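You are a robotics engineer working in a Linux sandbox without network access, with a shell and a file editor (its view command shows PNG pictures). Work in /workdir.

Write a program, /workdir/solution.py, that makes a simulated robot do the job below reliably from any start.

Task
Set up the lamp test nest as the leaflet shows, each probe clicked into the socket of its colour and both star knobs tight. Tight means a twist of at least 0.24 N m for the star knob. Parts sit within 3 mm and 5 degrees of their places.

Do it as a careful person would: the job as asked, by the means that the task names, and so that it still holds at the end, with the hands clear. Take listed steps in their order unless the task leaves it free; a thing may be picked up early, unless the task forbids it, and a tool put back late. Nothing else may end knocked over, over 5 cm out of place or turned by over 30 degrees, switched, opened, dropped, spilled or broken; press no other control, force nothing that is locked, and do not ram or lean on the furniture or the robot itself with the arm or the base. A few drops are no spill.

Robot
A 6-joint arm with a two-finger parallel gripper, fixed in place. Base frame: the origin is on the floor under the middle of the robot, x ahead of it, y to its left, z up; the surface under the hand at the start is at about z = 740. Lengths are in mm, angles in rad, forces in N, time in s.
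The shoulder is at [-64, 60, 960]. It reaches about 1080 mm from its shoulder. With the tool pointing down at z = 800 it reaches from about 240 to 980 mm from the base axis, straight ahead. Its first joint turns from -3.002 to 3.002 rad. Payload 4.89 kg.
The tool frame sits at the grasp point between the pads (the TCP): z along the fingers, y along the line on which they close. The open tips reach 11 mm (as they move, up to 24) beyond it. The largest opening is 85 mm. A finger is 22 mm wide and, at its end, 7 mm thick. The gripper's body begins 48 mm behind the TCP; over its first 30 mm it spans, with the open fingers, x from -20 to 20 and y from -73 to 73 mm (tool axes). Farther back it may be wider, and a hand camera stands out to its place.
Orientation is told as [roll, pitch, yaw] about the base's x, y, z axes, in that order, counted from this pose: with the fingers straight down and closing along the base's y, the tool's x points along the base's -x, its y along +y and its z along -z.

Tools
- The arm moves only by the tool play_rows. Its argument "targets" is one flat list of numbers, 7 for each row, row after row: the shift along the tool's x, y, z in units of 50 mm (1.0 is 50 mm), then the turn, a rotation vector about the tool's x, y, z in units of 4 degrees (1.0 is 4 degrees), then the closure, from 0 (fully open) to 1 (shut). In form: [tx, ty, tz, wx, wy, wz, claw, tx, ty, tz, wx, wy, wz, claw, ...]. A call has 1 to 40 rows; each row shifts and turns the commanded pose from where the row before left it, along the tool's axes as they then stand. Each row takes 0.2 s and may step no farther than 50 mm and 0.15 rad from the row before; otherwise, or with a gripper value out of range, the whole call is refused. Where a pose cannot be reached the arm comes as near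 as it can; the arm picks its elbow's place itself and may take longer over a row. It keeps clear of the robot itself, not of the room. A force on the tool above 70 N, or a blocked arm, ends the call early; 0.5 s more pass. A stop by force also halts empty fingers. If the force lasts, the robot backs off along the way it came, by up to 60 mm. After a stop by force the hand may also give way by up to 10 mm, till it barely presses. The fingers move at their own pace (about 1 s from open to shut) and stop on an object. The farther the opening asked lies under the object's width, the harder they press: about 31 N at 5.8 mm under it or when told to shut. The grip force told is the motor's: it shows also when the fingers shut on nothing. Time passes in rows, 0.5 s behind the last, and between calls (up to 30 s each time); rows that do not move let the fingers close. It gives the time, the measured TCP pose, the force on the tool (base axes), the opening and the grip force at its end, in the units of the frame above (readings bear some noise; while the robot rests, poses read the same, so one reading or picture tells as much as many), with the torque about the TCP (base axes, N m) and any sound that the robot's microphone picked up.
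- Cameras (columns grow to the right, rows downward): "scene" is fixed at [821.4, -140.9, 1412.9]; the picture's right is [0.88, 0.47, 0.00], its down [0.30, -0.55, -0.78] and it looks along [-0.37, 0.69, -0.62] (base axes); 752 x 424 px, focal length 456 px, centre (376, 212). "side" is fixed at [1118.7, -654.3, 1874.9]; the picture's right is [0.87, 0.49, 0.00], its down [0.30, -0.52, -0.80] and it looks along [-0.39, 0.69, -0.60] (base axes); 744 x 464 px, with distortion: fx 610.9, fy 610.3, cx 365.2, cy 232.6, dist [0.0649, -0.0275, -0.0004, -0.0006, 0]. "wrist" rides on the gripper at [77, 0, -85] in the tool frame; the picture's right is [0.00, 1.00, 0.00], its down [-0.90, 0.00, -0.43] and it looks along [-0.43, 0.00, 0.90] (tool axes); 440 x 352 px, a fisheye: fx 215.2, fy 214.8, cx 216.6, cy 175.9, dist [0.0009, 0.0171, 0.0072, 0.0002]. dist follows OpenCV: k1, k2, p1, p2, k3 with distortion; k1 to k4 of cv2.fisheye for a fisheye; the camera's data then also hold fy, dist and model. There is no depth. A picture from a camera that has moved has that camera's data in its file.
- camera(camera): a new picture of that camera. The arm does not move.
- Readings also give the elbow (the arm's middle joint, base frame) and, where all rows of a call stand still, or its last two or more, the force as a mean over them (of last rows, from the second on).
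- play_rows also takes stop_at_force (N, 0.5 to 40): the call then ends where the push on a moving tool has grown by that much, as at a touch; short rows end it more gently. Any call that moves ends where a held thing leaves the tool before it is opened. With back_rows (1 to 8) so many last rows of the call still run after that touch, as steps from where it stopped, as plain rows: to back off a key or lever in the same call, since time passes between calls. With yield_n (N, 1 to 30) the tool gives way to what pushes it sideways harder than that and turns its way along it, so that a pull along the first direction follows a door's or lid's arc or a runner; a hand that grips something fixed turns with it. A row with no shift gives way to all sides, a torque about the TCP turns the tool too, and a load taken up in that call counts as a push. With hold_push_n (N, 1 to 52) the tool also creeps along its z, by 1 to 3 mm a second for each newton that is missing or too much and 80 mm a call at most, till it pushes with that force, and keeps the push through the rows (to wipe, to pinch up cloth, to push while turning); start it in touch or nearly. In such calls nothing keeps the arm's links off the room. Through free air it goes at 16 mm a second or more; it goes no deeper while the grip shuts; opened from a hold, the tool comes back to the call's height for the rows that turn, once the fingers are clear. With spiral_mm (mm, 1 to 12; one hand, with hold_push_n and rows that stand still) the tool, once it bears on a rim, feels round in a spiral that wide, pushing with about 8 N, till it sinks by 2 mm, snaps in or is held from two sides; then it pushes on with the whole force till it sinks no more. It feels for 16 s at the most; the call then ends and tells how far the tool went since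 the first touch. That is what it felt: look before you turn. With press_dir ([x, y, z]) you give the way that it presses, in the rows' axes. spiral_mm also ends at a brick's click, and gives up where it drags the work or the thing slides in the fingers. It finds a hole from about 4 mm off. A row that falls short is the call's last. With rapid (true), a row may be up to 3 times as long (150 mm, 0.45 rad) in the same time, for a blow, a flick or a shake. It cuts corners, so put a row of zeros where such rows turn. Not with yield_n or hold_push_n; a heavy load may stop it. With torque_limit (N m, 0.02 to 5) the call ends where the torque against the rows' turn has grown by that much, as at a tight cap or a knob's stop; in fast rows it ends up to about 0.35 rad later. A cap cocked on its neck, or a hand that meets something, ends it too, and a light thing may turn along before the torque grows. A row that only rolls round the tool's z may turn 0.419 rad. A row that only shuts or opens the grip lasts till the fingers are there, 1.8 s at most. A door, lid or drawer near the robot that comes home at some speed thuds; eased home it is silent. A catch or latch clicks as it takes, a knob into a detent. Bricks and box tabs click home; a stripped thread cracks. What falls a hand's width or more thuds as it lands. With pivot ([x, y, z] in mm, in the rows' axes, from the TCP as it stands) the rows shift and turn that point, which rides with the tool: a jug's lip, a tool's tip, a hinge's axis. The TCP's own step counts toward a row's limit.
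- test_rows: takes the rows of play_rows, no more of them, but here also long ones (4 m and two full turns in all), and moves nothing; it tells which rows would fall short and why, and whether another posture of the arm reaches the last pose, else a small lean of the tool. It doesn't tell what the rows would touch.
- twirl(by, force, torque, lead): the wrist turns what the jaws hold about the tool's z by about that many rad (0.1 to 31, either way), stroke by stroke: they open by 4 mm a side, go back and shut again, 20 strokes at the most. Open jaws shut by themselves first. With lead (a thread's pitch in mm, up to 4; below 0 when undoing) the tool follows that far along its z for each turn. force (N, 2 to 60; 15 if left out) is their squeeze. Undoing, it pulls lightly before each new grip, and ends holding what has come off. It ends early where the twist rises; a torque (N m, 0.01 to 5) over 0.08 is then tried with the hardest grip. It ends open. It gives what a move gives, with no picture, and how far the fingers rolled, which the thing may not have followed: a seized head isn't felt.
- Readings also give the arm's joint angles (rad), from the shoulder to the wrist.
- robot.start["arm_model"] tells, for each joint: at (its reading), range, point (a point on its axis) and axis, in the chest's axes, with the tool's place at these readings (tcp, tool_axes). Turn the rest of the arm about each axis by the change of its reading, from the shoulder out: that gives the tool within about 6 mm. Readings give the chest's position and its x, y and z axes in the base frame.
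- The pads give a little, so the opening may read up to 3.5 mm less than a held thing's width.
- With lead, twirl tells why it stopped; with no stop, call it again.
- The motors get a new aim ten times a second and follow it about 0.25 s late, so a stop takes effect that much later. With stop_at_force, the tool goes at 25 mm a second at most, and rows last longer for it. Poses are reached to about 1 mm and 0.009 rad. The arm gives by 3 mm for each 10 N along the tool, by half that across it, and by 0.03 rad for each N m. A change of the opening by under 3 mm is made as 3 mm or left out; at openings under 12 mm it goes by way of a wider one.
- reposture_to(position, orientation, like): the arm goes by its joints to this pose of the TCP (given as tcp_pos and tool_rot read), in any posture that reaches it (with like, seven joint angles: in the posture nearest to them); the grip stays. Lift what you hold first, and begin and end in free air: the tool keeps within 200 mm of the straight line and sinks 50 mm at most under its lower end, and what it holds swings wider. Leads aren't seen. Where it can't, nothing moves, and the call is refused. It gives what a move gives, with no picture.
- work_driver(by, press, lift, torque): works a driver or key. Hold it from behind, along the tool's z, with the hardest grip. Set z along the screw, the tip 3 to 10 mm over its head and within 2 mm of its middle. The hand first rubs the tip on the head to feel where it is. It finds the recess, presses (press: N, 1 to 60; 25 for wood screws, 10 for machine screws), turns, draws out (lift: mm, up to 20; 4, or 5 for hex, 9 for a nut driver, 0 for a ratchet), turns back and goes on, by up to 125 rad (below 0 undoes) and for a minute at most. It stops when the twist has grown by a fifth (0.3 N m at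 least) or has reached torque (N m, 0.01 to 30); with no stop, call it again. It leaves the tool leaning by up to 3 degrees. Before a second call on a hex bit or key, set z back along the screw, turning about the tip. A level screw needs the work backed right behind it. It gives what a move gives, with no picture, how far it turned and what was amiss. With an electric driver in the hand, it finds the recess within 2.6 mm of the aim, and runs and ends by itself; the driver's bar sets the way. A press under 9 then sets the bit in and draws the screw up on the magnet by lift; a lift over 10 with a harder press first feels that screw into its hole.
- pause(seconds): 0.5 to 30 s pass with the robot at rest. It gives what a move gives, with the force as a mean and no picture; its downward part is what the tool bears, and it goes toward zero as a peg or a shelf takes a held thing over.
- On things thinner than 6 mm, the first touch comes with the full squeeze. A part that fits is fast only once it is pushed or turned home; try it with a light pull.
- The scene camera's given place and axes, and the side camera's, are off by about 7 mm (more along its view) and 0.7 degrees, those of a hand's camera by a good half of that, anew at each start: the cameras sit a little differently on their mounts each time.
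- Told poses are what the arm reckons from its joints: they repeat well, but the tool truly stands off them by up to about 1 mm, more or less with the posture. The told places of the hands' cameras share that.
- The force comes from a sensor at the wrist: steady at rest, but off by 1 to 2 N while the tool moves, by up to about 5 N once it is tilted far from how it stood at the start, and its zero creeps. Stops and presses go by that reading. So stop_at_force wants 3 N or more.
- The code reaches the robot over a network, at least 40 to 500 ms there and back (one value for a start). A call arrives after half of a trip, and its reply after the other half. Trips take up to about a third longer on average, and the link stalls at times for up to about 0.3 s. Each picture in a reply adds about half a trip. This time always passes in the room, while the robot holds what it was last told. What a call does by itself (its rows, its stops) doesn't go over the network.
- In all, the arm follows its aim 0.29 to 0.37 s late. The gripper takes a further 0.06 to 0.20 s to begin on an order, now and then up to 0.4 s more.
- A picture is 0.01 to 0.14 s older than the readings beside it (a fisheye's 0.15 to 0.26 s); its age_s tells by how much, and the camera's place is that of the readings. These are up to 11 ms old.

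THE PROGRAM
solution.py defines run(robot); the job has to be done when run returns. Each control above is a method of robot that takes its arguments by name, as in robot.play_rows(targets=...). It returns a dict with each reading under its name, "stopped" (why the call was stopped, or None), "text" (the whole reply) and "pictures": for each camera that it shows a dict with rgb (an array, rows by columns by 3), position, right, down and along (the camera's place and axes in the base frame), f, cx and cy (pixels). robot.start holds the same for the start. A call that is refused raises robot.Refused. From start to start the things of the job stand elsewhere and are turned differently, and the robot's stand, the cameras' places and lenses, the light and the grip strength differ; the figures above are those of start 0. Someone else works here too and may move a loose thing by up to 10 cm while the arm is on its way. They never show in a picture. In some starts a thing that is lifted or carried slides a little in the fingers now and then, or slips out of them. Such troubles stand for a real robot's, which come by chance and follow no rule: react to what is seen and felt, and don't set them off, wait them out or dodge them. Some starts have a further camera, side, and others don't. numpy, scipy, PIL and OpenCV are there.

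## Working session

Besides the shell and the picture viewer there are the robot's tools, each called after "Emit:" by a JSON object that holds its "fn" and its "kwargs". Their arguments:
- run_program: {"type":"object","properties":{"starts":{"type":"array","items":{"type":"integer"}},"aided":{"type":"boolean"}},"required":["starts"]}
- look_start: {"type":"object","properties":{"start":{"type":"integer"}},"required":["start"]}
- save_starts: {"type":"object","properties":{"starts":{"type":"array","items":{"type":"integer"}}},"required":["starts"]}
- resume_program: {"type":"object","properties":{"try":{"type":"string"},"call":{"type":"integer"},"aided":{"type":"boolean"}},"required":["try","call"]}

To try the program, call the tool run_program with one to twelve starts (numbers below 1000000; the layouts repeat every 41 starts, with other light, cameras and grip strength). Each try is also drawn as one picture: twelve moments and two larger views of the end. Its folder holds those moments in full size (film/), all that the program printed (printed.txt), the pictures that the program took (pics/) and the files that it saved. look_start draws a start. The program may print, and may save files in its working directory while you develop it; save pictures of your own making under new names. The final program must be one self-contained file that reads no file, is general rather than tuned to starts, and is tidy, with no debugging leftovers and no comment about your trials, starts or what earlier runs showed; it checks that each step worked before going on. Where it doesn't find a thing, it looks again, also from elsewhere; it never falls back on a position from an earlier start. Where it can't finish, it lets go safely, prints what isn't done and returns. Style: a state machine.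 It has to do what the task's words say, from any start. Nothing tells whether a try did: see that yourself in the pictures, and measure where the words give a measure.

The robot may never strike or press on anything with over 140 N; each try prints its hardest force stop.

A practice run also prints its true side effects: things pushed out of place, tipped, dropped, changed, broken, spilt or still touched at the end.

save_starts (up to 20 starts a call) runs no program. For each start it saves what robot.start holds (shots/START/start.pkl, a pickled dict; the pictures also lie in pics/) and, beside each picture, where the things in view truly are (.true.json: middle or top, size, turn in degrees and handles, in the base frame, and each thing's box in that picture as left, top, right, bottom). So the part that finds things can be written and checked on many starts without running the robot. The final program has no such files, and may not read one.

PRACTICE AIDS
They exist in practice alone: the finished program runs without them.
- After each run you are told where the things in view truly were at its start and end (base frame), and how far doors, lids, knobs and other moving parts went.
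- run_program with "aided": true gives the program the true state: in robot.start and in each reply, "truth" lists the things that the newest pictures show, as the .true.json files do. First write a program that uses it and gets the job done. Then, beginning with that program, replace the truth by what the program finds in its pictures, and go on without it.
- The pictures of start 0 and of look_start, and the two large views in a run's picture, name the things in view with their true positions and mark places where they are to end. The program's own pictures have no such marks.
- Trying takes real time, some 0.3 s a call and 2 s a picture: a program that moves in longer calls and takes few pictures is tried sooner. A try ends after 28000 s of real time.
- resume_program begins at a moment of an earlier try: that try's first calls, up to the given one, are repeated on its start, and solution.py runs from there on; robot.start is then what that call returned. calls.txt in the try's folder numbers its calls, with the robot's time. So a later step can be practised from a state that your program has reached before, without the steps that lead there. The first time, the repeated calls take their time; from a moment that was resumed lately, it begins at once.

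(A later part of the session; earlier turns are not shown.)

```bash
cd /workdir; cat > tr.py <<'E'
import json,glob,pickle
def truth(i):
    T={}
    for f in sorted(glob.glob(f'shots/{i}/pics/*.true.json')):
        for t in json.load(open(f))['things']:
            T[(t['name'],tuple(t['centre']))]=t
    return sorted(T.values(),key=lambda t:t['name'])
E
python3 -c "
from tr import *
for i in range(43):
    s=pickle.load(open(f'shots/{i}/start.pkl','rb'))
    print(i,s['tcp_pos'],s['tool_rot'][2],s['chest position'][2],list(s['pictures']))
    print('    ','; '.join('%s %d,%d,%d y%d t%d'%((t['name'].replace(' test probe','').replace('rest ','').replace('nest ','').replace('star ',''),)+tuple(t['centre'])+(t['yaw'],t['tilt'])) for t in truth(i)))
" | cut -c1-420
```

```text
0 [127.7, 449.5, 1010.5] -0.003 959.9 ['scene', 'wrist', 'side']
     blue 232,847,747 y19 t90; green 582,621,747 y125 t90; jaw 734,274,765 y-139 t0; jaw 673,572,765 y136 t0; post 526,677,759 y-70 t0; post 477,730,759 y6 t0; knob 397,347,751 y18 t0; knob 762,437,751 y2 t0; yellow 255,914,747 y-133 t90
1 [92.2, 520.0, 1001.8] -0.002 960.0 ['scene', 'wrist', 'side']
     blue 306,526,747 y-134 t90; green 309,830,747 y-125 t90; jaw 685,265,765 y156 t0; jaw 808,432,765 y-15 t0; post rack 272,746,752 y-45 t0; probe rack 336,682,752 y-45 t0; post 209,817,759 y-53 t0; post 462,727,759 y96 t0; knob 765,282,751 y-44 t0; knob 642,543,751 y-109 t0; yellow 330,591,752 y150 t114
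2 [600.6, 90.6, 1022.8] 0.0 960.0 ['scene', 'wrist', 'side']
     blue 342,569,747 y-110 t90; green 323,607,747 y141 t90; jaw 521,343,765 y-62 t0; jaw 674,83,765 y175 t0; post 592,661,759 y-131 t0; post 546,601,759 y76 t0; knob 824,364,751 y156 t0; knob 1028,213,751 y-162 t0; yellow 412,757,747 y-159 t90
3 [317.2, 516.1, 1076.3] 0.0 959.8 ['scene', 'wrist', 'side']
     blue 498,774,747 y123 t90; green 540,413,747 y-74 t90; jaw 888,296,765 y-106 t0; jaw 797,170,765 y-101 t0; post rack 378,711,752 y-45 t0; probe rack 451,644,752 y-48 t0; post 357,807,759 y88 t0; post 382,659,759 y121 t0; knob 724,523,751 y64 t0; knob 959,349,751 y72 t0; yellow 452,584,747 y18 t90
4 [575.1, 176.4, 1077.0] 0.0 959.8 ['scene', 'wrist', 'side']
     blue 596,518,747 y-95 t90; green 276,471,747 y-94 t90; jaw 421,225,765 y64 t0; jaw 552,169,765 y-72 t0; post 230,723,759 y-148 t0; post 194,634,759 y63 t0; knob 834,274,751 y-62 t0; knob 624,458,751 y125 t0; yellow 245,781,747 y28 t90
5 [437.9, 366.9, 1058.5] -0.002 959.9 ['scene', 'wrist', 'side']
     blue 373,501,747 y144 t90; green 483,744,747 y169 t90; jaw 832,215,765 y105 t0; jaw 766,307,765 y160 t0; probe rack 406,576,752 y-28 t0; post 608,648,759 y-146 t0; post 314,775,759 y-144 t0; knob 963,253,751 y27 t0; knob 583,344,751 y-114 t0; yellow 465,597,747 y-12 t90
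6 [563.4, 221.8, 1062.5] 0.0 960.0 ['scene', 'wrist', 'side']
     blue 258,707,747 y-11 t90; green 349,679,747 y-162 t90; jaw 718,587,765 y-112 t0; jaw 598,244,765 y-98 t0; post 272,919,759 y122 t0; post 409,559,759 y-78 t0; knob 884,385,751 y-43 t0; knob 736,416,751 y157 t0; yellow 445,793,747 y95 t90
7 [527.3, 350.6, 1056.9] 0.002 959.9 ['scene', 'wrist', 'side']
     blue 558,771,747 y55 t90; green 484,508,747 y59 t90; jaw 870,278,765 y36 t0; jaw 1005,257,765 y131 t0; post 606,738,759 y128 t0; post 281,615,750 y-19 t90; knob 816,480,751 y-79 t0; knob 624,362,751 y74 t0; yellow 541,811,747 y-63 t90
8 [560.4, -9.7, 1078.4] 0.0 960.0 ['scene', 'wrist', 'side']
     blue 422,532,750 y143 t104; green 419,605,747 y59 t90; jaw 643,126,765 y60 t0; jaw 782,-44,765 y-49 t0; post 385,367,759 y-39 t0; post 315,439,759 y-137 t0; knob 494,190,751 y-101 t0; knob 796,305,751 y-3 t0; yellow 562,485,747 y-104 t90
9 [344.1, 515.4, 1003.1] 0.0 959.9 ['scene', 'wrist', 'side']
     blue 480,689,747 y164 t90; green 250,901,747 y-94 t90; jaw 671,264,765 y41 t0; jaw 639,423,765 y-122 t0; post rack 272,817,752 y-45 t0; probe rack 336,753,752 y-45 t0; post 298,915,759 y60 t0; post 556,678,759 y18 t0; knob 816,253,751 y-25 t0; knob 823,481,751 y-5 t0; yellow 459,454,747 y-164 t90
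10 [397.4, 204.1, 1069.9] -0.004 959.9 ['scene', 'wrist', 'side']
     blue 497,693,758 y155 t94; green 453,792,747 y-113 t90; jaw 724,346,765 y171 t0; jaw 886,412,765 y100 t0; post 418,537,759 y149 t0; post 542,762,759 y89 t0; knob 828,517,751 y75 t0; knob 686,208,751 y-150 t0; yellow 337,672,747 y73 t90
11 [545.4, 128.9, 1070.4] 0.002 959.9 ['scene', 'wrist', 'side']
     blue 514,337,747 y-144 t90; green 482,565,747 y36 t90; jaw 937,69,765 y143 t0; jaw 555,287,765 y43 t0; post 485,376,759 y-154 t0; post 376,625,759 y-52 t0; knob 874,194,751 y-126 t0; knob 771,75,751 y-122 t0; yellow 508,624,747 y100 t90
12 [559.6, 32.3, 1005.7] 0.0 959.9 ['scene', 'wrist', 'side']
     blue 441,690,747 y-51 t90; green 404,658,747 y-159 t90; jaw 819,363,765 y110 t0; jaw 885,434,765 y164 t0; post 588,679,759 y74 t0; post 441,557,759 y-134 t0; knob 845,226,751 y2 t0; knob 837,145,751 y-146 t0; yellow 705,577,747 y79 t90
13 [544.8, 162.7, 1001.9] -0.002 959.9 ['scene', 'wrist', 'side']
     blue 537,639,747 y94 t90; green 624,481,747 y170 t90; jaw 474,298,765 y41 t0; jaw 797,114,765 y28 t0; post 286,699,759 y142 t0; post 409,722,759 y-64 t0; knob 725,190,751 y24 t0; knob 726,298,751 y-16 t0; yellow 278,502,747 y-49 t90
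14 [325.9, 482.7, 1078.7] 0.002 959.8 ['scene', 'wrist', 'side']
     blue 463,465,747 y19 t90; green 423,803,747 y2 t90; jaw 739,453,765 y-156 t0; jaw 622,279,765 y-117 t0; post rack 308,781,752 y-45 t0; probe rack 371,718,752 y-45 t0; post 547,704,759 y-98 t0; post 612,673,759 y-142 t0; knob 592,350,751 y122 t0; knob 881,285,751 y-74 t0; yellow 503,395,747 y-4 t90
15 [-61.3, 503.7, 1076.9] 0.002 959.9 ['scene', 'wrist', 'side']
     blue 383,775,747 y-28 t90; green 560,582,747 y178 t90; jaw 441,333,765 y4 t0; jaw 513,253,765 y-116 t0; post 240,851,759 y98 t0; post 339,784,759 y-44 t0; knob 713,274,751 y12 t0; knob 776,236,751 y72 t0; yellow 212,781,747 y138 t90
16 [-23.1, 499.7, 1036.1] 0.0 959.9 ['scene', 'wrist', 'side']
     blue 364,665,747 y-25 t90; green 345,799,747 y170 t90; jaw 832,481,765 y26 t0; jaw 668,225,765 y-113 t0; post 416,822,759 y0 t0; post 605,631,759 y5 t0; knob 878,396,751 y5 t0; knob 820,284,751 y-155 t0; yellow 382,619,747 y62 t90
17 [372.8, 401.7, 1039.0] 0.0 959.8 ['scene', 'wrist', 'side']
     blue 411,705,747 y-116 t90; green 267,621,747 y9 t90; jaw 689,450,765 y92 t0; jaw 559,165,765 y143 t0; probe rack 301,718,752 y-45 t0; post 264,561,759 y13 t0; post 308,657,759 y-120 t0; knob 407,435,751 y-123 t0; knob 813,280,751 y-70 t0; yellow 348,806,747 y170 t90
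18 [300.8, 557.1, 1067.0] 0.002 960.1 ['scene', 'wrist', 'side']
     blue 506,489,747 y26 t90; green 474,512,747 y-172 t90; jaw 613,689,765 y123 t0; jaw 698,268,765 y7 t0; post rack 307,852,752 y-45 t0; probe rack 371,789,752 y-45 t0; post 560,746,759 y-17 t0; post 245,913,759 y-114 t0; knob 750,589,751 y179 t0; knob 667,440,751 y-97 t0; yellow 368,627,747 y57 t90
19 [84.4, 531.6, 1025.8] 0.0 960.0 ['scene', 'wrist', 'side']
     blue 401,471,747 y127 t90; green 300,542,757 y88 t90; jaw 668,302,765 y-122 t0; jaw 771,357,765 y-98 t0; post rack 308,711,752 y-45 t0; probe rack 309,576,752 y-40 t0; post 483,715,759 y8 t0; post 274,621,759 y-18 t0; knob 575,130,751 y-133 t0; knob 404,324,751 y40 t0; yellow 448,744,747 y90 t90
20 [-80.2, 445.9, 1037.6] -0.002 959.8 ['scene', 'wrist', 'side']
     blue 268,679,747 y158 t90; green 300,803,747 y-64 t90; jaw 848,424,765 y-18 t0; jaw 709,327,765 y45 t0; post 346,855,759 y55 t0; post 491,749,759 y36 t0; knob 902,308,751 y-68 t0; knob 742,508,751 y40 t0; yellow 659,540,747 y80 t90
21 [249.4, 562.8, 990.6] 0.0 960.0 ['scene', 'wrist', 'side']
     blue 280,822,747 y151 t90; green 392,421,747 y-65 t90; jaw 701,191,765 y-29 t0; jaw 713,389,765 y-175 t0; post rack 237,711,752 y-45 t0; probe rack 301,647,752 y-45 t0; post 130,641,759 y-30 t0; post 470,614,759 y-78 t0; knob 824,202,751 y49 t0; knob 476,271,751 y44 t0; yellow 348,609,747 y-157 t90
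22 [153.4, 412.7, 1012.2] 0.0 960.0 ['scene', 'wrist', 'side']
     blue 380,816,747 y51 t90; green 601,566,747 y-24 t90; jaw 793,318,765 y-174 t0; jaw 872,232,765 y52 t0; post 333,600,759 y58 t0; post 532,672,759 y-44 t0; knob 678,191,751 y-36 t0; knob 726,136,751 y-170 t0; yellow 592,367,747 y-123 t90
23 [534.6, 98.0, 1094.7] 0.0 960.1 ['scene', 'wrist', 'side']
     blue 550,706,747 y46 t90; green 295,832,747 y-138 t90; jaw 750,487,765 y-105 t0; jaw 754,234,765 y116 t0; post 319,801,759 y-73 t0; post 236,631,759 y-127 t0; knob 507,330,751 y101 t0; knob 934,172,751 y7 t0; yellow 521,410,747 y12 t90
24 [523.4, -15.9, 1013.9] 0.002 960.0 ['scene', 'wrist', 'side']
     blue 416,691,747 y75 t90; green 456,506,747 y164 t90; jaw 753,35,765 y87 t0; jaw 812,215,765 y-28 t0; post 495,620,759 y-9 t0; post 593,453,750 y-29 t90; knob 712,233,751 y107 t0; knob 643,92,751 y47 t0; yellow 327,654,747 y-50 t90
25 [491.6, -5.0, 999.5] 0.0 959.8 ['scene', 'wrist', 'side']
     blue 363,508,747 y24 t90; green 403,425,747 y131 t90; jaw 780,418,765 y138 t0; jaw 851,186,765 y-13 t0; post 587,609,759 y-147 t0; post 544,593,759 y21 t0; knob 497,381,751 y151 t0; knob 573,215,751 y133 t0; yellow 406,748,747 y4 t90
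26 [453.8, 266.6, 1093.7] 0.0 960.2 ['scene', 'wrist', 'side']
     blue 340,680,747 y-176 t90; green 393,779,747 y14 t90; jaw 736,396,765 y39 t0; jaw 523,297,765 y-79 t0; post 359,799,759 y2 t0; post 183,655,759 y99 t0; knob 659,273,751 y157 t0; knob 774,97,751 y-92 t0; yellow 602,526,747 y66 t90
27 [342.9, 467.7, 1084.4] 0.0 960.1 ['scene', 'wrist', 'side']
     blue 305,796,747 y174 t90; green 455,743,750 y153 t106; jaw 603,444,765 y121 t0; jaw 749,283,765 y123 t0; probe rack 457,710,752 y-60 t0; post 595,740,750 y133 t90; post 506,565,759 y-89 t0; knob 766,574,751 y150 t0; knob 800,402,751 y-106 t0; yellow 540,826,747 y58 t90
28 [319.0, 312.9, 1091.2] 0.0 960.2 ['scene', 'wrist', 'side']
     blue 601,614,747 y-79 t90; green 390,751,747 y-121 t90; jaw 775,170,765 y56 t0; jaw 754,339,765 y-37 t0; post 342,508,759 y-153 t0; post 420,421,759 y112 t0; knob 684,309,751 y157 t0; knob 917,308,751 y-175 t0; yellow 624,516,747 y-86 t90
29 [230.7, 419.8, 991.8] 0.0 960.0 ['scene', 'wrist', 'side']
     blue 625,475,747 y45 t90; green 413,784,747 y-12 t90; jaw 630,110,765 y20 t0; jaw 549,289,765 y-55 t0; post rack 308,711,752 y-45 t0; probe rack 371,647,752 y-45 t0; post 334,797,759 y12 t0; post 257,556,759 y-142 t0; knob 892,275,751 y-118 t0; knob 755,170,751 y28 t0; yellow 521,655,747 y2 t90
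30 [434.3, 447.1, 994.6] -0.002 960.0 ['scene', 'wrist', 'side']
     blue 456,564,747 y149 t90; green 576,822,747 y-163 t90; jaw 1002,333,765 y-131 t0; jaw 561,355,765 y-77 t0; post rack 414,746,752 y-45 t0; probe rack 529,744,752 y-37 t0; post 400,605,759 y-14 t0; post 496,635,759 y-153 t0; knob 893,365,751 y24 t0; knob 781,511,751 y95 t0; yellow 453,509,747 y87 t90
31 [74.4, 545.3, 1016.6] 0.0 959.9 ['scene', 'wrist', 'side']
     blue 639,528,747 y-83 t90; green 525,344,747 y-150 t90; jaw 778,168,765 y42 t0; jaw 972,384,765 y-161 t0; post rack 343,675,752 y-45 t0; probe rack 407,612,752 y-45 t0; post 309,551,759 y109 t0; post 437,429,759 y-80 t0; knob 716,234,751 y-107 t0; knob 580,254,751 y106 t0; yellow 471,601,747 y170 t90
32 [392.0, 418.3, 1048.3] 0.0 960.1 ['scene', 'wrist', 'side']
     blue 395,425,747 y94 t90; green 423,646,757 y91 t90; jaw 741,327,765 y133 t0; jaw 728,99,765 y-126 t0; post rack 246,651,752 y-6 t0; probe rack 463,692,752 y-51 t0; post 390,601,759 y-2 t0; post 218,646,759 y-127 t0; knob 702,447,751 y90 t0; knob 840,304,751 y56 t0; yellow 599,560,747 y-126 t90
33 [-11.7, 624.8, 1034.7] 0.0 960.0 ['scene', 'wrist', 'side']
     blue 392,783,750 y-77 t103; green 623,654,747 y-43 t90; jaw 560,299,765 y83 t0; jaw 678,606,765 y-130 t0; post 341,668,759 y128 t0; post 587,756,759 y-5 t0; knob 684,296,751 y-100 t0; knob 864,420,751 y169 t0; yellow 265,735,747 y-33 t90
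34 [330.2, 310.7, 1086.3] 0.0 960.0 ['scene', 'wrist', 'side']
     blue 292,590,747 y-146 t90; green 464,717,747 y-167 t90; jaw 505,258,765 y145 t0; jaw 732,435,765 y-109 t0; post 271,705,759 y158 t0; post 259,658,759 y62 t0; knob 776,254,751 y122 t0; knob 796,82,751 y56 t0; yellow 467,593,751 y139 t67
35 [388.6, 271.3, 1060.8] 0.0 960.1 ['scene', 'wrist', 'side']
     blue 649,456,751 y41 t111; green 291,577,747 y100 t90; jaw 548,179,765 y-93 t0; jaw 784,268,765 y-84 t0; post 219,665,759 y-59 t0; post 248,735,759 y-160 t0; knob 798,509,751 y114 t0; knob 475,311,751 y-48 t0; yellow 350,677,747 y126 t90
36 [600.0, 44.2, 1056.2] 0.0 960.1 ['scene', 'wrist', 'side']
     blue 475,637,747 y0 t90; green 434,686,747 y148 t90; jaw 761,354,765 y118 t0; jaw 671,222,765 y-174 t0; post 401,458,750 y136 t90; post 350,466,759 y74 t0; knob 837,515,751 y-88 t0; knob 592,521,751 y-75 t0; yellow 235,809,747 y-168 t90
37 [124.5, 457.4, 1036.1] 0.0 959.9 ['scene', 'wrist', 'side']
     blue 263,607,747 y-1 t90; green 447,667,747 y16 t90; jaw 699,428,765 y-89 t0; jaw 654,305,765 y64 t0; post rack 272,746,752 y-45 t0; probe rack 336,682,752 y-45 t0; post 253,820,759 y-102 t0; post 317,809,759 y73 t0; knob 718,123,751 y174 t0; knob 583,554,751 y50 t0; yellow 166,744,747 y76 t90
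38 [450.9, 359.4, 1017.7] 0.0 959.9 ['scene', 'wrist', 'side']
     blue 320,799,747 y164 t90; green 381,640,753 y28 t121; leaflet 694,665,873 y-48 t0; jaw 291,395,765 y114 t0; jaw 452,318,765 y-42 t0; post 168,721,759 y-53 t0; post 234,721,759 y-35 t0; knob 581,330,751 y168 t0; knob 530,520,751 y133 t0; yellow 361,750,747 y42 t90
39 [240.3, 428.2, 1035.5] 0.0 960.0 ['scene', 'wrist', 'side']
     blue 540,617,747 y71 t90; green 270,793,747 y98 t90; jaw 740,256,765 y121 t0; jaw 661,501,765 y-48 t0; post rack 308,711,752 y-45 t0; probe rack 371,647,752 y-45 t0; post 425,627,759 y179 t0; post 479,634,759 y85 t0; knob 476,284,751 y156 t0; knob 563,274,751 y53 t0; yellow 507,381,753 y-146 t122
40 [99.2, 587.3, 1044.9] 0.0 959.9 ['scene', 'wrist', 'side']
     blue 622,482,747 y173 t90; green 524,633,747 y-7 t90; jaw 712,446,765 y64 t0; jaw 794,206,765 y-55 t0; post rack 378,640,752 y-45 t0; post 361,484,759 y87 t0; post 439,490,759 y158 t0; knob 518,279,751 y-63 t0; knob 683,182,751 y-141 t0; yellow 465,674,747 y139 t90
41 [539.1, 288.8, 1019.9] 0.0 960.1 ['scene', 'wrist', 'side']
     blue 232,847,747 y19 t90; green 582,621,747 y125 t90; jaw 734,274,765 y-139 t0; jaw 673,572,765 y136 t0; post 526,677,759 y-70 t0; post 477,730,759 y6 t0; knob 397,347,751 y18 t0; knob 762,437,751 y2 t0; yellow 255,914,747 y-133 t90
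42 [347.5, 367.3, 1051.4] 0.005 960.2 ['scene', 'wrist', 'side']
     blue 306,526,747 y-134 t90; green 309,830,747 y-125 t90; jaw 685,265,765 y156 t0; jaw 808,432,765 y-15 t0; probe rack 336,682,752 y-45 t0; post 209,817,759 y-53 t0; post 462,727,759 y96 t0; knob 765,282,751 y-44 t0; knob 642,543,751 y-109 t0; yellow 330,591,752 y150 t114
```

```bash
cd /workdir; python3 -c "
from tr import *
import numpy as np
for i in list(range(12))+[41,42,43]:
    s=pickle.load(open(f'shots/{i}/start.pkl','rb'))
    m=s['arm_model']; w=s['pictures']['wrist']; c=s['pictures']['scene']
    print(i,m['point'][0],s['chest position'],np.round(m['at'],2),'|',w['f'],w['fy'],w['cx'],w['cy'],w['dist'],w['rgb'].shape,'|',c['position'],c['f'],c.get('model'),c['rgb'].shape)
print(set(tuple(pickle.load(open(f'shots/{i}/start.pkl','rb'))['pictures']) for i in range(60)))
for i in (1,38):
  for t in truth(i):
    if 'rack' in t['name'] or 'leaf' in t['name']: print(t)
"
cat > /workdir/lib0.py <<'E'
import numpy as np, pickle
from scipy.spatial.transform import Rotation as Rot
R0=np.diag([-1.,1.,-1.])
def rot_of(rpy): return Rot.from_euler('xyz',rpy).as_matrix()@R0
def tool(yaw,pitch=0.,roll=0.): return rot_of([roll,pitch,yaw])
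class Arm:
    def __init__(s,robot):
        s.r=robot; s.last=robot.start; s.claw=0.; s.n=0
    @property
    def p(s): return np.array(s.last['tcp_pos'],float)
    @property
    def R(s): return rot_of(s.last['tool_rot'])
    def rows(s,p0,R0_,p,R,step=40,turn=0.12):
        rv=Rot.from_matrix(R0_.T@R).as_rotvec()
        n=int(max(1,np.ceil(np.linalg.norm(p-p0)/step),np.ceil(np.linalg.norm(rv)/turn)))
        out=[];Rc=R0_
        for i in range(n):
            out+=list(Rc.T@(p-p0)/n/50)+list(rv/n/np.radians(4))+[s.claw]
            Rc=Rc@Rot.from_rotvec(rv/n).as_matrix()
        return out
    def go(s,p,R,step=40,turn=0.12,**k):
        p=np.array(p,float)
        t=s.rows(s.p,s.R,p,R,step,turn)
        for i in range(0,len(t),280):
            s.last=s.r.play_rows(targets=[float(v) for v in t[i:i+280]],**k)
        return s.last
    def snap(s,name,cam='wrist'):
        r=s.r.camera(camera=cam)
        pickle.dump(dict(pic=r['pictures'][cam],tcp=r.get('tcp_pos',s.last['tcp_pos']),rot=r.get('tool_rot',s.last['tool_rot'])),open(name+'.pkl','wb'))
        return r
E
cat > solution.py <<'E'
import sys,os,time
def run(robot):
    print(os.getcwd(), os.listdir('.'), os.path.exists('/workdir/lib0.py'), sys.version)
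    print([a for a in dir(robot) if not a.startswith('_')])
    r=robot.play_rows(targets=[0.2,0,0,0,0,0,0])
    print(r['text']); print(r.keys(), list(r['pictures']))
    r=robot.camera(camera='wrist'); print(r['text']); print(r.keys())
    r=robot.pause(seconds=0.5); print(r['text'])
    r=robot.test_rows(targets=[-20,0,0,0,0,0,0]); print(r['text'], r.keys())
    print(robot.start.get('truth'))
    t=time.time(); import numpy as np; a=np.random.rand(1000,1000); a@a; print(time.time()-t, os.cpu_count())
E
```

```text
0 [60.0, 0.0, 0.0] [0.1, -0.1, 959.9] [ 1.12 -0.08  0.    2.    1.91  1.57  1.13] | 215.2 214.8 216.6 175.9 [0.0009 0.0171 0.0072 0.0002] (352, 440, 3) | [ 821.4 -140.9 1412.9] 456.3 None (424, 752, 3)
1 [60.0, 0.0, 0.0] [0.0, 0.0, 960.0] [1.25 0.09 0.   1.85 1.93 1.57 1.25] | 215.2 214.8 216.6 175.9 [0.0009 0.0171 0.0072 0.0002] (352, 440, 3) | [ 824.8    3.2 1596.3] 402.0 None (424, 752, 3)
2 [60.0, 0.0, 0.0] [-0.2, -0.0, 960.0] [-0.08  0.13  0.    1.74  1.87  1.57 -0.08] | 215.2 214.8 216.6 175.9 [0.0009 0.0171 0.0072 0.0002] (352, 440, 3) | [-130.6  361.3 1529.9] 582.5 None (424, 752, 3)
3 [60.0, 0.0, 0.0] [0.0, -0.1, 959.8] [0.87 0.17 0.   1.55 1.73 1.57 0.87] | 215.2 214.8 216.6 175.9 [0.0009 0.0171 0.0072 0.0002] (352, 440, 3) | [ 580.8 -182.6 1616.7] 467.9 None (424, 752, 3)
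4 [60.0, 0.0, 0.0] [-0.3, 0.1, 959.8] [0.08 0.1  0.   1.64 1.73 1.57 0.08] | 215.2 214.8 216.6 175.9 [0.0009 0.0171 0.0072 0.0002] (352, 440, 3) | [-144.5  390.2 1676.3] 523.8 None (424, 752, 3)
5 [60.0, 0.0, 0.0] [0.0, 0.1, 959.9] [0.51 0.06 0.   1.72 1.79 1.57 0.52] | 215.2 214.8 216.6 175.9 [0.0009 0.0171 0.0072 0.0002] (352, 440, 3) | [ 607.8 -589.7 1770.4] 582.5 None (424, 752, 3)
6 [60.0, 0.0, 0.0] [0.1, 0.1, 960.0] [0.17 0.12 0.   1.65 1.77 1.57 0.17] | 215.2 214.8 216.6 175.9 [0.0009 0.0171 0.0072 0.0002] (352, 440, 3) | [-307.5  509.5 1419.2] 582.5 None (424, 752, 3)
7 [60.0, 0.0, 0.0] [0.1, -0.1, 959.9] [0.41 0.2  0.   1.57 1.77 1.57 0.41] | 215.2 214.8 216.6 175.9 [0.0009 0.0171 0.0072 0.0002] (352, 440, 3) | [ 943.1 -223.1 1549.5] 487.8 None (424, 752, 3)
8 [60.0, 0.0, 0.0] [0.1, -0.1, 960.0] [-0.29 -0.01  0.    1.75  1.74  1.57 -0.29] | 215.2 214.8 216.6 175.9 [0.0009 0.0171 0.0072 0.0002] (352, 440, 3) | [ -76.   517.7 1464.9] 552.9 None (424, 752, 3)
9 [60.0, 0.0, 0.0] [-0.1, 0.1, 959.9] [0.84 0.24 0.   1.66 1.9  1.57 0.84] | 215.2 214.8 216.6 175.9 [0.0009 0.0171 0.0072 0.0002] (352, 440, 3) | [ 547.8 -259.1 1395.5] 555.7 None (424, 752, 3)
10 [60.0, 0.0, 0.0] [-0.2, -0.0, 959.9] [ 0.2  -0.28  0.    2.    1.72  1.57  0.2 ] | 215.2 214.8 216.6 175.9 [0.0009 0.0171 0.0072 0.0002] (352, 440, 3) | [-205.4  948.3 1740.9] 582.5 None (424, 752, 3)
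11 [60.0, 0.0, 0.0] [0.0, 0.0, 959.9] [-0.01 -0.    0.    1.76  1.76  1.57 -0.01] | 215.2 214.8 216.6 175.9 [0.0009 0.0171 0.0072 0.0002] (352, 440, 3) | [ 913.8 -270.5 1575.3] 399.9 None (424, 752, 3)
41 [60.0, 0.0, 0.0] [-0.0, 0.1, 960.1] [0.3  0.16 0.   1.71 1.88 1.57 0.3 ] | 215.2 214.8 216.6 175.9 [0.0009 0.0171 0.0072 0.0002] (352, 440, 3) | [-622.6  684.4 1519.7] 582.5 None (424, 752, 3)
42 [60.0, 0.0, 0.0] [-0.0, -0.1, 960.2] [ 0.62 -0.08  0.    1.89  1.81  1.57  0.61] | 215.2 214.8 216.6 175.9 [0.0009 0.0171 0.0072 0.0002] (352, 440, 3) | [ 737.9   12.3 1647.9] 420.5 None (424, 752, 3)
43 [60.0, 0.0, 0.0] [0.1, 0.1, 959.9] [ 1.21 -0.05  0.    1.94  1.89  1.57  1.21] | 215.2 214.8 216.6 175.9 [0.0009 0.0171 0.0072 0.0002] (352, 440, 3) | [ 945.3 -412.8 1391.2] 566.8 None (424, 752, 3)
{('scene', 'wrist', 'side')}
{'name': 'post rack', 'centre': [272.0, 746.0, 752.0], 'size': [40.0, 100.0, 25.0], 'yaw': -45.0, 'tilt': 0, 'foot_top_z': [740.0, 765.0], 'box': [301, 195, 339, 236]}
{'name': 'probe rack', 'centre': [336.0, 682.0, 752.0], 'size': [40.0, 140.0, 25.0], 'yaw': -45.0, 'tilt': 0, 'foot_top_z': [740.0, 765.0], 'box': [262, 217, 294, 256]}
{'name': 'leaflet', 'centre': [694.0, 665.0, 873.0], 'size': [420.0, 193.0, 265.0], 'yaw': -48.0, 'tilt': 0, 'foot_top_z': [740.0, 1005.0], 'box': [243, 144, 471, 373]}
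```

Emit:
{"fn": "run_program", "kwargs": {"starts": [0], "aided": true}}

```text
start 0: the program ran to its end; ended at 2 s after 4 calls; force stops 0; side effects: none; picture: runs/005_start0/film.png
truly, at the start (base frame, mm): rest post middle [526.0, 677.0, 759.0], turned -70.0 degrees; nest jaw middle [734.0, 274.0, 765.0], turned -139.0 degrees; rest post middle [477.0, 730.0, 759.0], turned 6.0 degrees; nest jaw middle [673.0, 572.0, 765.0], turned 136.0 degrees; blue test probe middle [232.0, 847.0, 747.0], turned 19.0 degrees; yellow test probe middle [255.0, 914.0, 747.0], turned -133.0 degrees; green test probe middle [582.0, 621.0, 747.0], turned 125.0 degrees; star knob middle [397.0, 347.0, 751.0], turned 18.0 degrees; star knob middle [762.0, 437.0, 751.0], turned 2.0 degrees
truly, at the end (base frame, mm): rest post middle [526.0, 677.0, 759.0], turned -70.0 degrees; nest jaw middle [734.0, 274.0, 765.0], turned -139.0 degrees; rest post middle [477.0, 730.0, 759.0], turned 6.0 degrees; nest jaw middle [673.0, 572.0, 765.0], turned 136.0 degrees; blue test probe middle [232.0, 847.0, 747.0], turned 19.0 degrees; yellow test probe middle [255.0, 914.0, 747.0], turned -133.0 degrees; green test probe middle [582.0, 621.0, 747.0], turned 125.0 degrees; star knob middle [397.0, 347.0, 751.0], turned 18.0 degrees; star knob middle [762.0, 437.0, 751.0], turned 2.0 degrees
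01, 0.02, -0.01]
opening: 85.0
grasp_force: 0.0
joint angles: [1.143, -0.087, 0.0, 1.998, 1.915, 1.573, 1.147]
elbow: [38.1, -30.9, 1383.0]
joints allow a turn about the tool's z of: [1.92, -4.189]
chest position: [0.1, -0.1, 959.9]
chest axes: [[1.0, 0.0, 0.0], [0.0, 1.0, 0.0], [0.0, 0.0, 1.0]]
dict_keys(['stopped', 'text', 'time', 'tcp_pos', 'tool_rot', 'force', 'moment', 'opening', 'grasp_force', 'joint angles', 'elbow', "joints allow a turn about the tool's z of", 'chest position', 'chest axes', 'truth', 'pictures']) []
taken
dict_keys(['stopped', 'text', 'taken', 'truth', 'pictures'])
time: 2.1
tcp_pos: [117.6, 449.5, 1010.3]
tool_rot: [0.002, -0.002, -0.003]
force: [0.2, 0.1, -0.1]
mean force: [0.25, 0.12, -0.19]
moment: [-0.01, 0.02, -0.01]
opening: 85.0
grasp_force: 0.0
joint angles: [1.143, -0.087, 0.0, 1.998, 1.913, 1.573, 1.147]
elbow: [38.1, -30.9, 1383.0]
chest position: [0.1, -0.1, 959.9]
chest axes: [[1.0, 0.0, 0.0], [0.0, 1.0, 0.0], [0.0, 0.0, 1.0]]
would fall short: row 1 (row 1: joint 3 at its end (1 is at the shoulder); short by 306.0 mm and 0.0 rad; no clear posture reaches the last pose from here) dict_keys(['stopped', 'text', 'would fall short', 'truth', 'pictures'])
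[{'name': 'rest post', 'centre': [526.0, 677.0, 759.0], 'size': [20.0, 20.0, 38.0], 'yaw': -70.0, 'tilt': 0, 'foot_top_z': [740.0, 778.0]}, {'name': 'nest jaw', 'centre': [734.0, 274.0, 765.0], 'size': [80.0, 44.0, 50.0], 'yaw': -139.0, 'tilt': 0, 'foot_top_z': [740.0, 790.0]}, {'name': 'rest post', 'centre': [477.0, 730.0, 759.0], 'size': [20.0, 20.0, 38.0], 'yaw': 6.0, 'tilt': 0, 'foot_top_z': [740.0, 778.0]}, {'name': 'nest jaw', 'centre': [673.0, 572.0, 765.0], 'size': [80.0, 44.0, 50.0], 'yaw': 136.0, 'tilt': 0, 'foot_top_z': [740.0, 790.0]}, {'name': 'blue test probe', 'centre': [232.0, 847.0, 747.0], 'size': [14.0, 14.0, 42.0], 'yaw': 19.0, 'tilt': 90, 'foot_top_z': [740.0, 754.0]}, {'name': 'yellow test probe', 'centre': [255.0, 914.0, 747.0], 'size': [14.0, 14.0, 42.0], 'yaw': -133.0, 'tilt': 90, 'foot_top_z': [740.0, 754.0]}, {'name': 'green test probe', 'centre': [582.0, 621.0, 747.0], 'size': [14.0, 14.0, 42.0], 'yaw': 125.0, 'tilt': 90, 'foot_top_z': [740.0, 754.0]}, {'name': 'star knob', 'centre': [397.0, 347.0, 751.0], 'size': [34.0, 34.0, 23.0], 'yaw': 18.0, 'tilt': 0, 'foot_top_z': [740.0, 763.0]}, {'name': 'star knob', 'centre': [762.0, 437.0, 751.0], 'size': [34.0, 34.0, 23.0], 'yaw': 2.0, 'tilt': 0, 'foot_top_z': [740.0, 763.0]}]
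0.09711337089538574 2
```

```bash
cd /workdir; ls -R runs/005_start0 | head -30; head -20 runs/005_start0/printed.txt | cut -c1-300; cat runs/005_start0/calls.txt | cut -c1-300
```

```text
runs/005_start0:
calls.txt
film
film.png
pics
printed.txt
solution.py

runs/005_start0/film:
00_0s.png
01_0s.png
02_0s.png
03_0s.png
04_0s.png
05_0s.png
06_2s.png
07_2s.png
08_2s.png
09_2s.png
10_2s.png
11_2s.png

runs/005_start0/pics:
000_scene.json
000_scene.png
000_side.json
000_side.png
000_wrist.json
000_wrist.png
002_wrist.json
/workdir/runs/005_start0 ['.link', 'solution.py', 'printed.txt', 'pics'] True 3.13.15 (main, Aug  5 2026, 12:25:43) [GCC 15.3.0]
['Refused', 'start']
time: 0.9
tcp_pos: [117.7, 449.4, 1010.3]
tool_rot: [0.002, -0.002, -0.003]
force: [0.2, 0.2, 0.0]
moment: [-0.01, 0.02, -0.01]
opening: 85.0
grasp_force: 0.0
joint angles: [1.143, -0.087, 0.0, 1.998, 1.915, 1.573, 1.147]
elbow: [38.1, -30.9, 1383.0]
joints allow a turn about the tool's z of: [1.92, -4.189]
chest position: [0.1, -0.1, 959.9]
chest axes: [[1.0, 0.0, 0.0], [0.0, 1.0, 0.0], [0.0, 0.0, 1.0]]
dict_keys(['stopped', 'text', 'time', 'tcp_pos', 'tool_rot', 'force', 'moment', 'opening', 'grasp_force', 'joint angles', 'elbow', "joints allow a turn about the tool's z of", 'chest position', 'chest axes', 'truth', 'pictures']) []
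taken
dict_keys(['stopped', 'text', 'taken', 'truth', 'pictures'])
time: 2.1
tcp_pos: [117.6, 449.5, 1010.3]
tool_rot: [0.002, -0.002, -0.003]
1 0.9 s play_rows
2 1.0 s camera
3 2.1 s pause
4 2.2 s test_rows
```

```bash
cd /workdir; cat >> lib0.py <<'E'
import cv2
def rays(pic,uv):
    uv=np.asarray(uv,float).reshape(-1,1,2)
    K=np.array([[pic['f'],0,pic['cx']],[0,pic.get('fy',pic['f']),pic['cy']],[0,0,1]])
    if pic.get('model')=='fisheye': n=cv2.fisheye.undistortPoints(uv,K,np.array(pic['dist'],float))
    else: n=cv2.undistortPoints(uv,K,np.array(pic.get('dist',[0]*5),float))
    n=n.reshape(-1,2)
    return n[:,:1]*np.array(pic['right'])+n[:,1:]*np.array(pic['down'])+np.array(pic['along'])
def onz(pic,uv,z):
    d=rays(pic,uv);o=np.array(pic['position'])
    return o+d*((z-o[2])/d[:,2:])
E
python3 -c "
from lib0 import *
s=pickle.load(open('shots/0/start.pkl','rb'))
p=s['pictures']['scene']
P=onz(p,[(351.2,184.5),(398.2,176.2),(455,268),(397,283)],752);print(P,P.mean(0),[np.linalg.norm(P[i]-P[i-1]) for i in range(4)])
print(onz(p,np.array([(336,660),(356,697),(378,737),(239,660),(298,775)])/4+[320,40],764))
print(onz(p,np.array([(472,517),(875,952),(1170,850)])/4+[320,40],740))
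"
cat > solution.py <<'E'
import sys; sys.path.insert(0,'/workdir')
from lib0 import *
def run(robot):
    a=Arm(robot)
    def look(name,target,dist,yaw,pitch=0.):
        R=tool(yaw,pitch)
        cam=R@np.array([77,0,-85.]); al=R@np.array([-.43,0,.9])
        p=np.array(target)-al*dist-cam
        r=a.go(p,R); r=a.last=robot.pause(seconds=0.5)
        print(name,p.round(1),r['tcp_pos'],r['tool_rot'],r['joint angles'],r['stopped'],r['time'])
        a.snap(name)
    y=np.radians(45)
    look('leaf',(640,660,870),330,y,-0.6)
    a.snap('sc','scene')
    look('over',(500,550,750),330,y)
    look('p1',(500,550,750),190,y)
    look('p2',(440,610,750),170,y)
    look('p3',(570,480,750),170,y)
    a.go(a.p+[0,0,60],a.R)
    look('probe',(245,880,747),170,y)
    a.go(a.p+[0,0,60],a.R)
    look('knob',(397,347,747),150,y)
    a.go(a.p+[0,0,80],a.R)
    look('jaw',(734,274,747),170,y)
E
```

```text
[[319.12262095 658.50701165 752.        ]
 [406.82277852 748.14344902 752.        ]
 [653.12824905 506.32565431 752.        ]
 [568.23592571 414.35773161 752.        ]] [486.82739356 581.83346165 752.        ] [np.float64(348.8069803678953), np.float64(125.40338329243792), np.float64(345.16985768664784), np.float64(125.15912019967901)]
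[[479.00608736 631.03414892 764.        ]
 [503.87728874 605.36677437 764.        ]
 [529.56955976 579.14119078 764.        ]
 [429.29085719 604.20792143 764.        ]
 [504.89069106 529.67035846 764.        ]]
[[478.67595224 844.91221092 740.        ]
 [807.73907064 571.45621762 740.        ]
 [929.13995916 720.89766382 740.        ]]
```

Emit:
{"fn": "run_program", "kwargs": {"starts": [0]}}

```text
start 0: the program ran to its end; ended at 34 s after 28 calls; force stops 0; side effects: none; picture: runs/006_start0/film.png
truly, at the start (base frame, mm): rest post middle [526.0, 677.0, 759.0], turned -70.0 degrees; nest jaw middle [734.0, 274.0, 765.0], turned -139.0 degrees; rest post middle [477.0, 730.0, 759.0], turned 6.0 degrees; nest jaw middle [673.0, 572.0, 765.0], turned 136.0 degrees; blue test probe middle [232.0, 847.0, 747.0], turned 19.0 degrees; yellow test probe middle [255.0, 914.0, 747.0], turned -133.0 degrees; green test probe middle [582.0, 621.0, 747.0], turned 125.0 degrees; star knob middle [397.0, 347.0, 751.0], turned 18.0 degrees; star knob middle [762.0, 437.0, 751.0], turned 2.0 degrees
truly, at the end (base frame, mm): rest post middle [526.0, 677.0, 759.0], turned -70.0 degrees; nest jaw middle [734.0, 274.0, 765.0], turned -139.0 degrees; rest post middle [477.0, 730.0, 759.0], turned 6.0 degrees; nest jaw middle [673.0, 572.0, 765.0], turned 136.0 degrees; blue test probe middle [232.0, 847.0, 747.0], turned 19.0 degrees; yellow test probe middle [255.0, 914.0, 747.0], turned -133.0 degrees; green test probe middle [582.0, 621.0, 747.0], turned 125.0 degrees; star knob middle [397.0, 347.0, 751.0], turned 18.0 degrees; star knob middle [762.0, 437.0, 751.0], turned 2.0 degrees; grey stock bin middle [1103.0, 424.0, 775.0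], turned -49.0 degrees
leaf [ 517.5  537.5 1008.3] [517.7, 537.5, 1008.1] [0.0, -0.599, 0.782] [0.648, 0.335, 0.0, 1.799, 2.73, 1.496, -0.11] None 3.8
over [454.1 504.1 962. ] [454.5, 503.8, 962.3] [-0.002, 0.0, 0.787] [0.696, 0.393, 0.0, 1.566, 1.96, 1.573, -0.091] None 6.9
p1 [496.7 546.7 836. ] [495.5, 547.2, 835.8] [-0.002, 0.0, 0.787] [0.707, 0.66, 0.0, 1.501, 2.161, 1.573, -0.082] None 9.6
p2 [442.8 612.8 818. ] [443.2, 612.7, 817.8] [0.005, -0.002, 0.789] [0.824, 0.728, 0.0, 1.431, 2.161, 1.566, 0.035] None 12.2
p3 [572.8 482.8 818. ] [572.5, 482.4, 818.2] [-0.002, -0.002, 0.789] [0.564, 0.691, 0.0, 1.497, 2.19, 1.573, -0.223] None 15.1
probe [247.8 882.8 815. ] [251.5, 883.6, 815.3] [0.002, -0.002, 0.778] [1.208, 1.251, 0.0, 0.412, 1.665, 1.571, 0.429] None 21.6
knob [405.8 355.8 797. ] [405.8, 355.8, 798.3] [-0.003, 0.002, 0.789] [0.527, 0.358, 0.0, 2.159, 2.515, 1.574, -0.26] None 28.4
jaw [736.8 276.8 815. ] [736.4, 276.0, 813.6] [0.0, 0.004, 0.782] [0.202, 0.752, 0.0, 1.396, 2.147, 1.573, -0.579] None 33.3
```

```bash
cd /workdir; cat > show.py <<'E'
import sys,pickle,cv2,numpy as np
def show(files,out,sc=2,cols=2):
    ims=[]
    for f in files:
        im=pickle.load(open(f,'rb'))['pic']['rgb'][:,:,::-1] if f.endswith('pkl') else cv2.imread(f)
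        im=cv2.resize(im,None,fx=sc,fy=sc,interpolation=cv2.INTER_CUBIC)
        cv2.putText(im,f.split('/')[-1][:-4],(5,15),0,.5,(0,255,255),1)
        ims.append(im)
    h=max(i.shape[0] for i in ims);w=max(i.shape[1] for i in ims)
    ims=[np.pad(i,((0,h-i.shape[0]),(0,w-i.shape[1]),(0,0))) for i in ims]
    while len(ims)%cols: ims.append(ims[0]*0)
    cv2.imwrite(out,np.vstack([np.hstack(ims[i:i+cols]) for i in range(0,len(ims),cols)]))
if __name__=='__main__': show(sys.argv[4:],sys.argv[1],float(sys.argv[2]),int(sys.argv[3]))
E
R=runs/006_start0; python3 show.py v/a.png 2 2 $R/{leaf,over,p1,p2}.pkl;python3 show.py v/b.png 2 2 $R/{p3,probe,knob,jaw}.pkl
```

```text
(no output)
```

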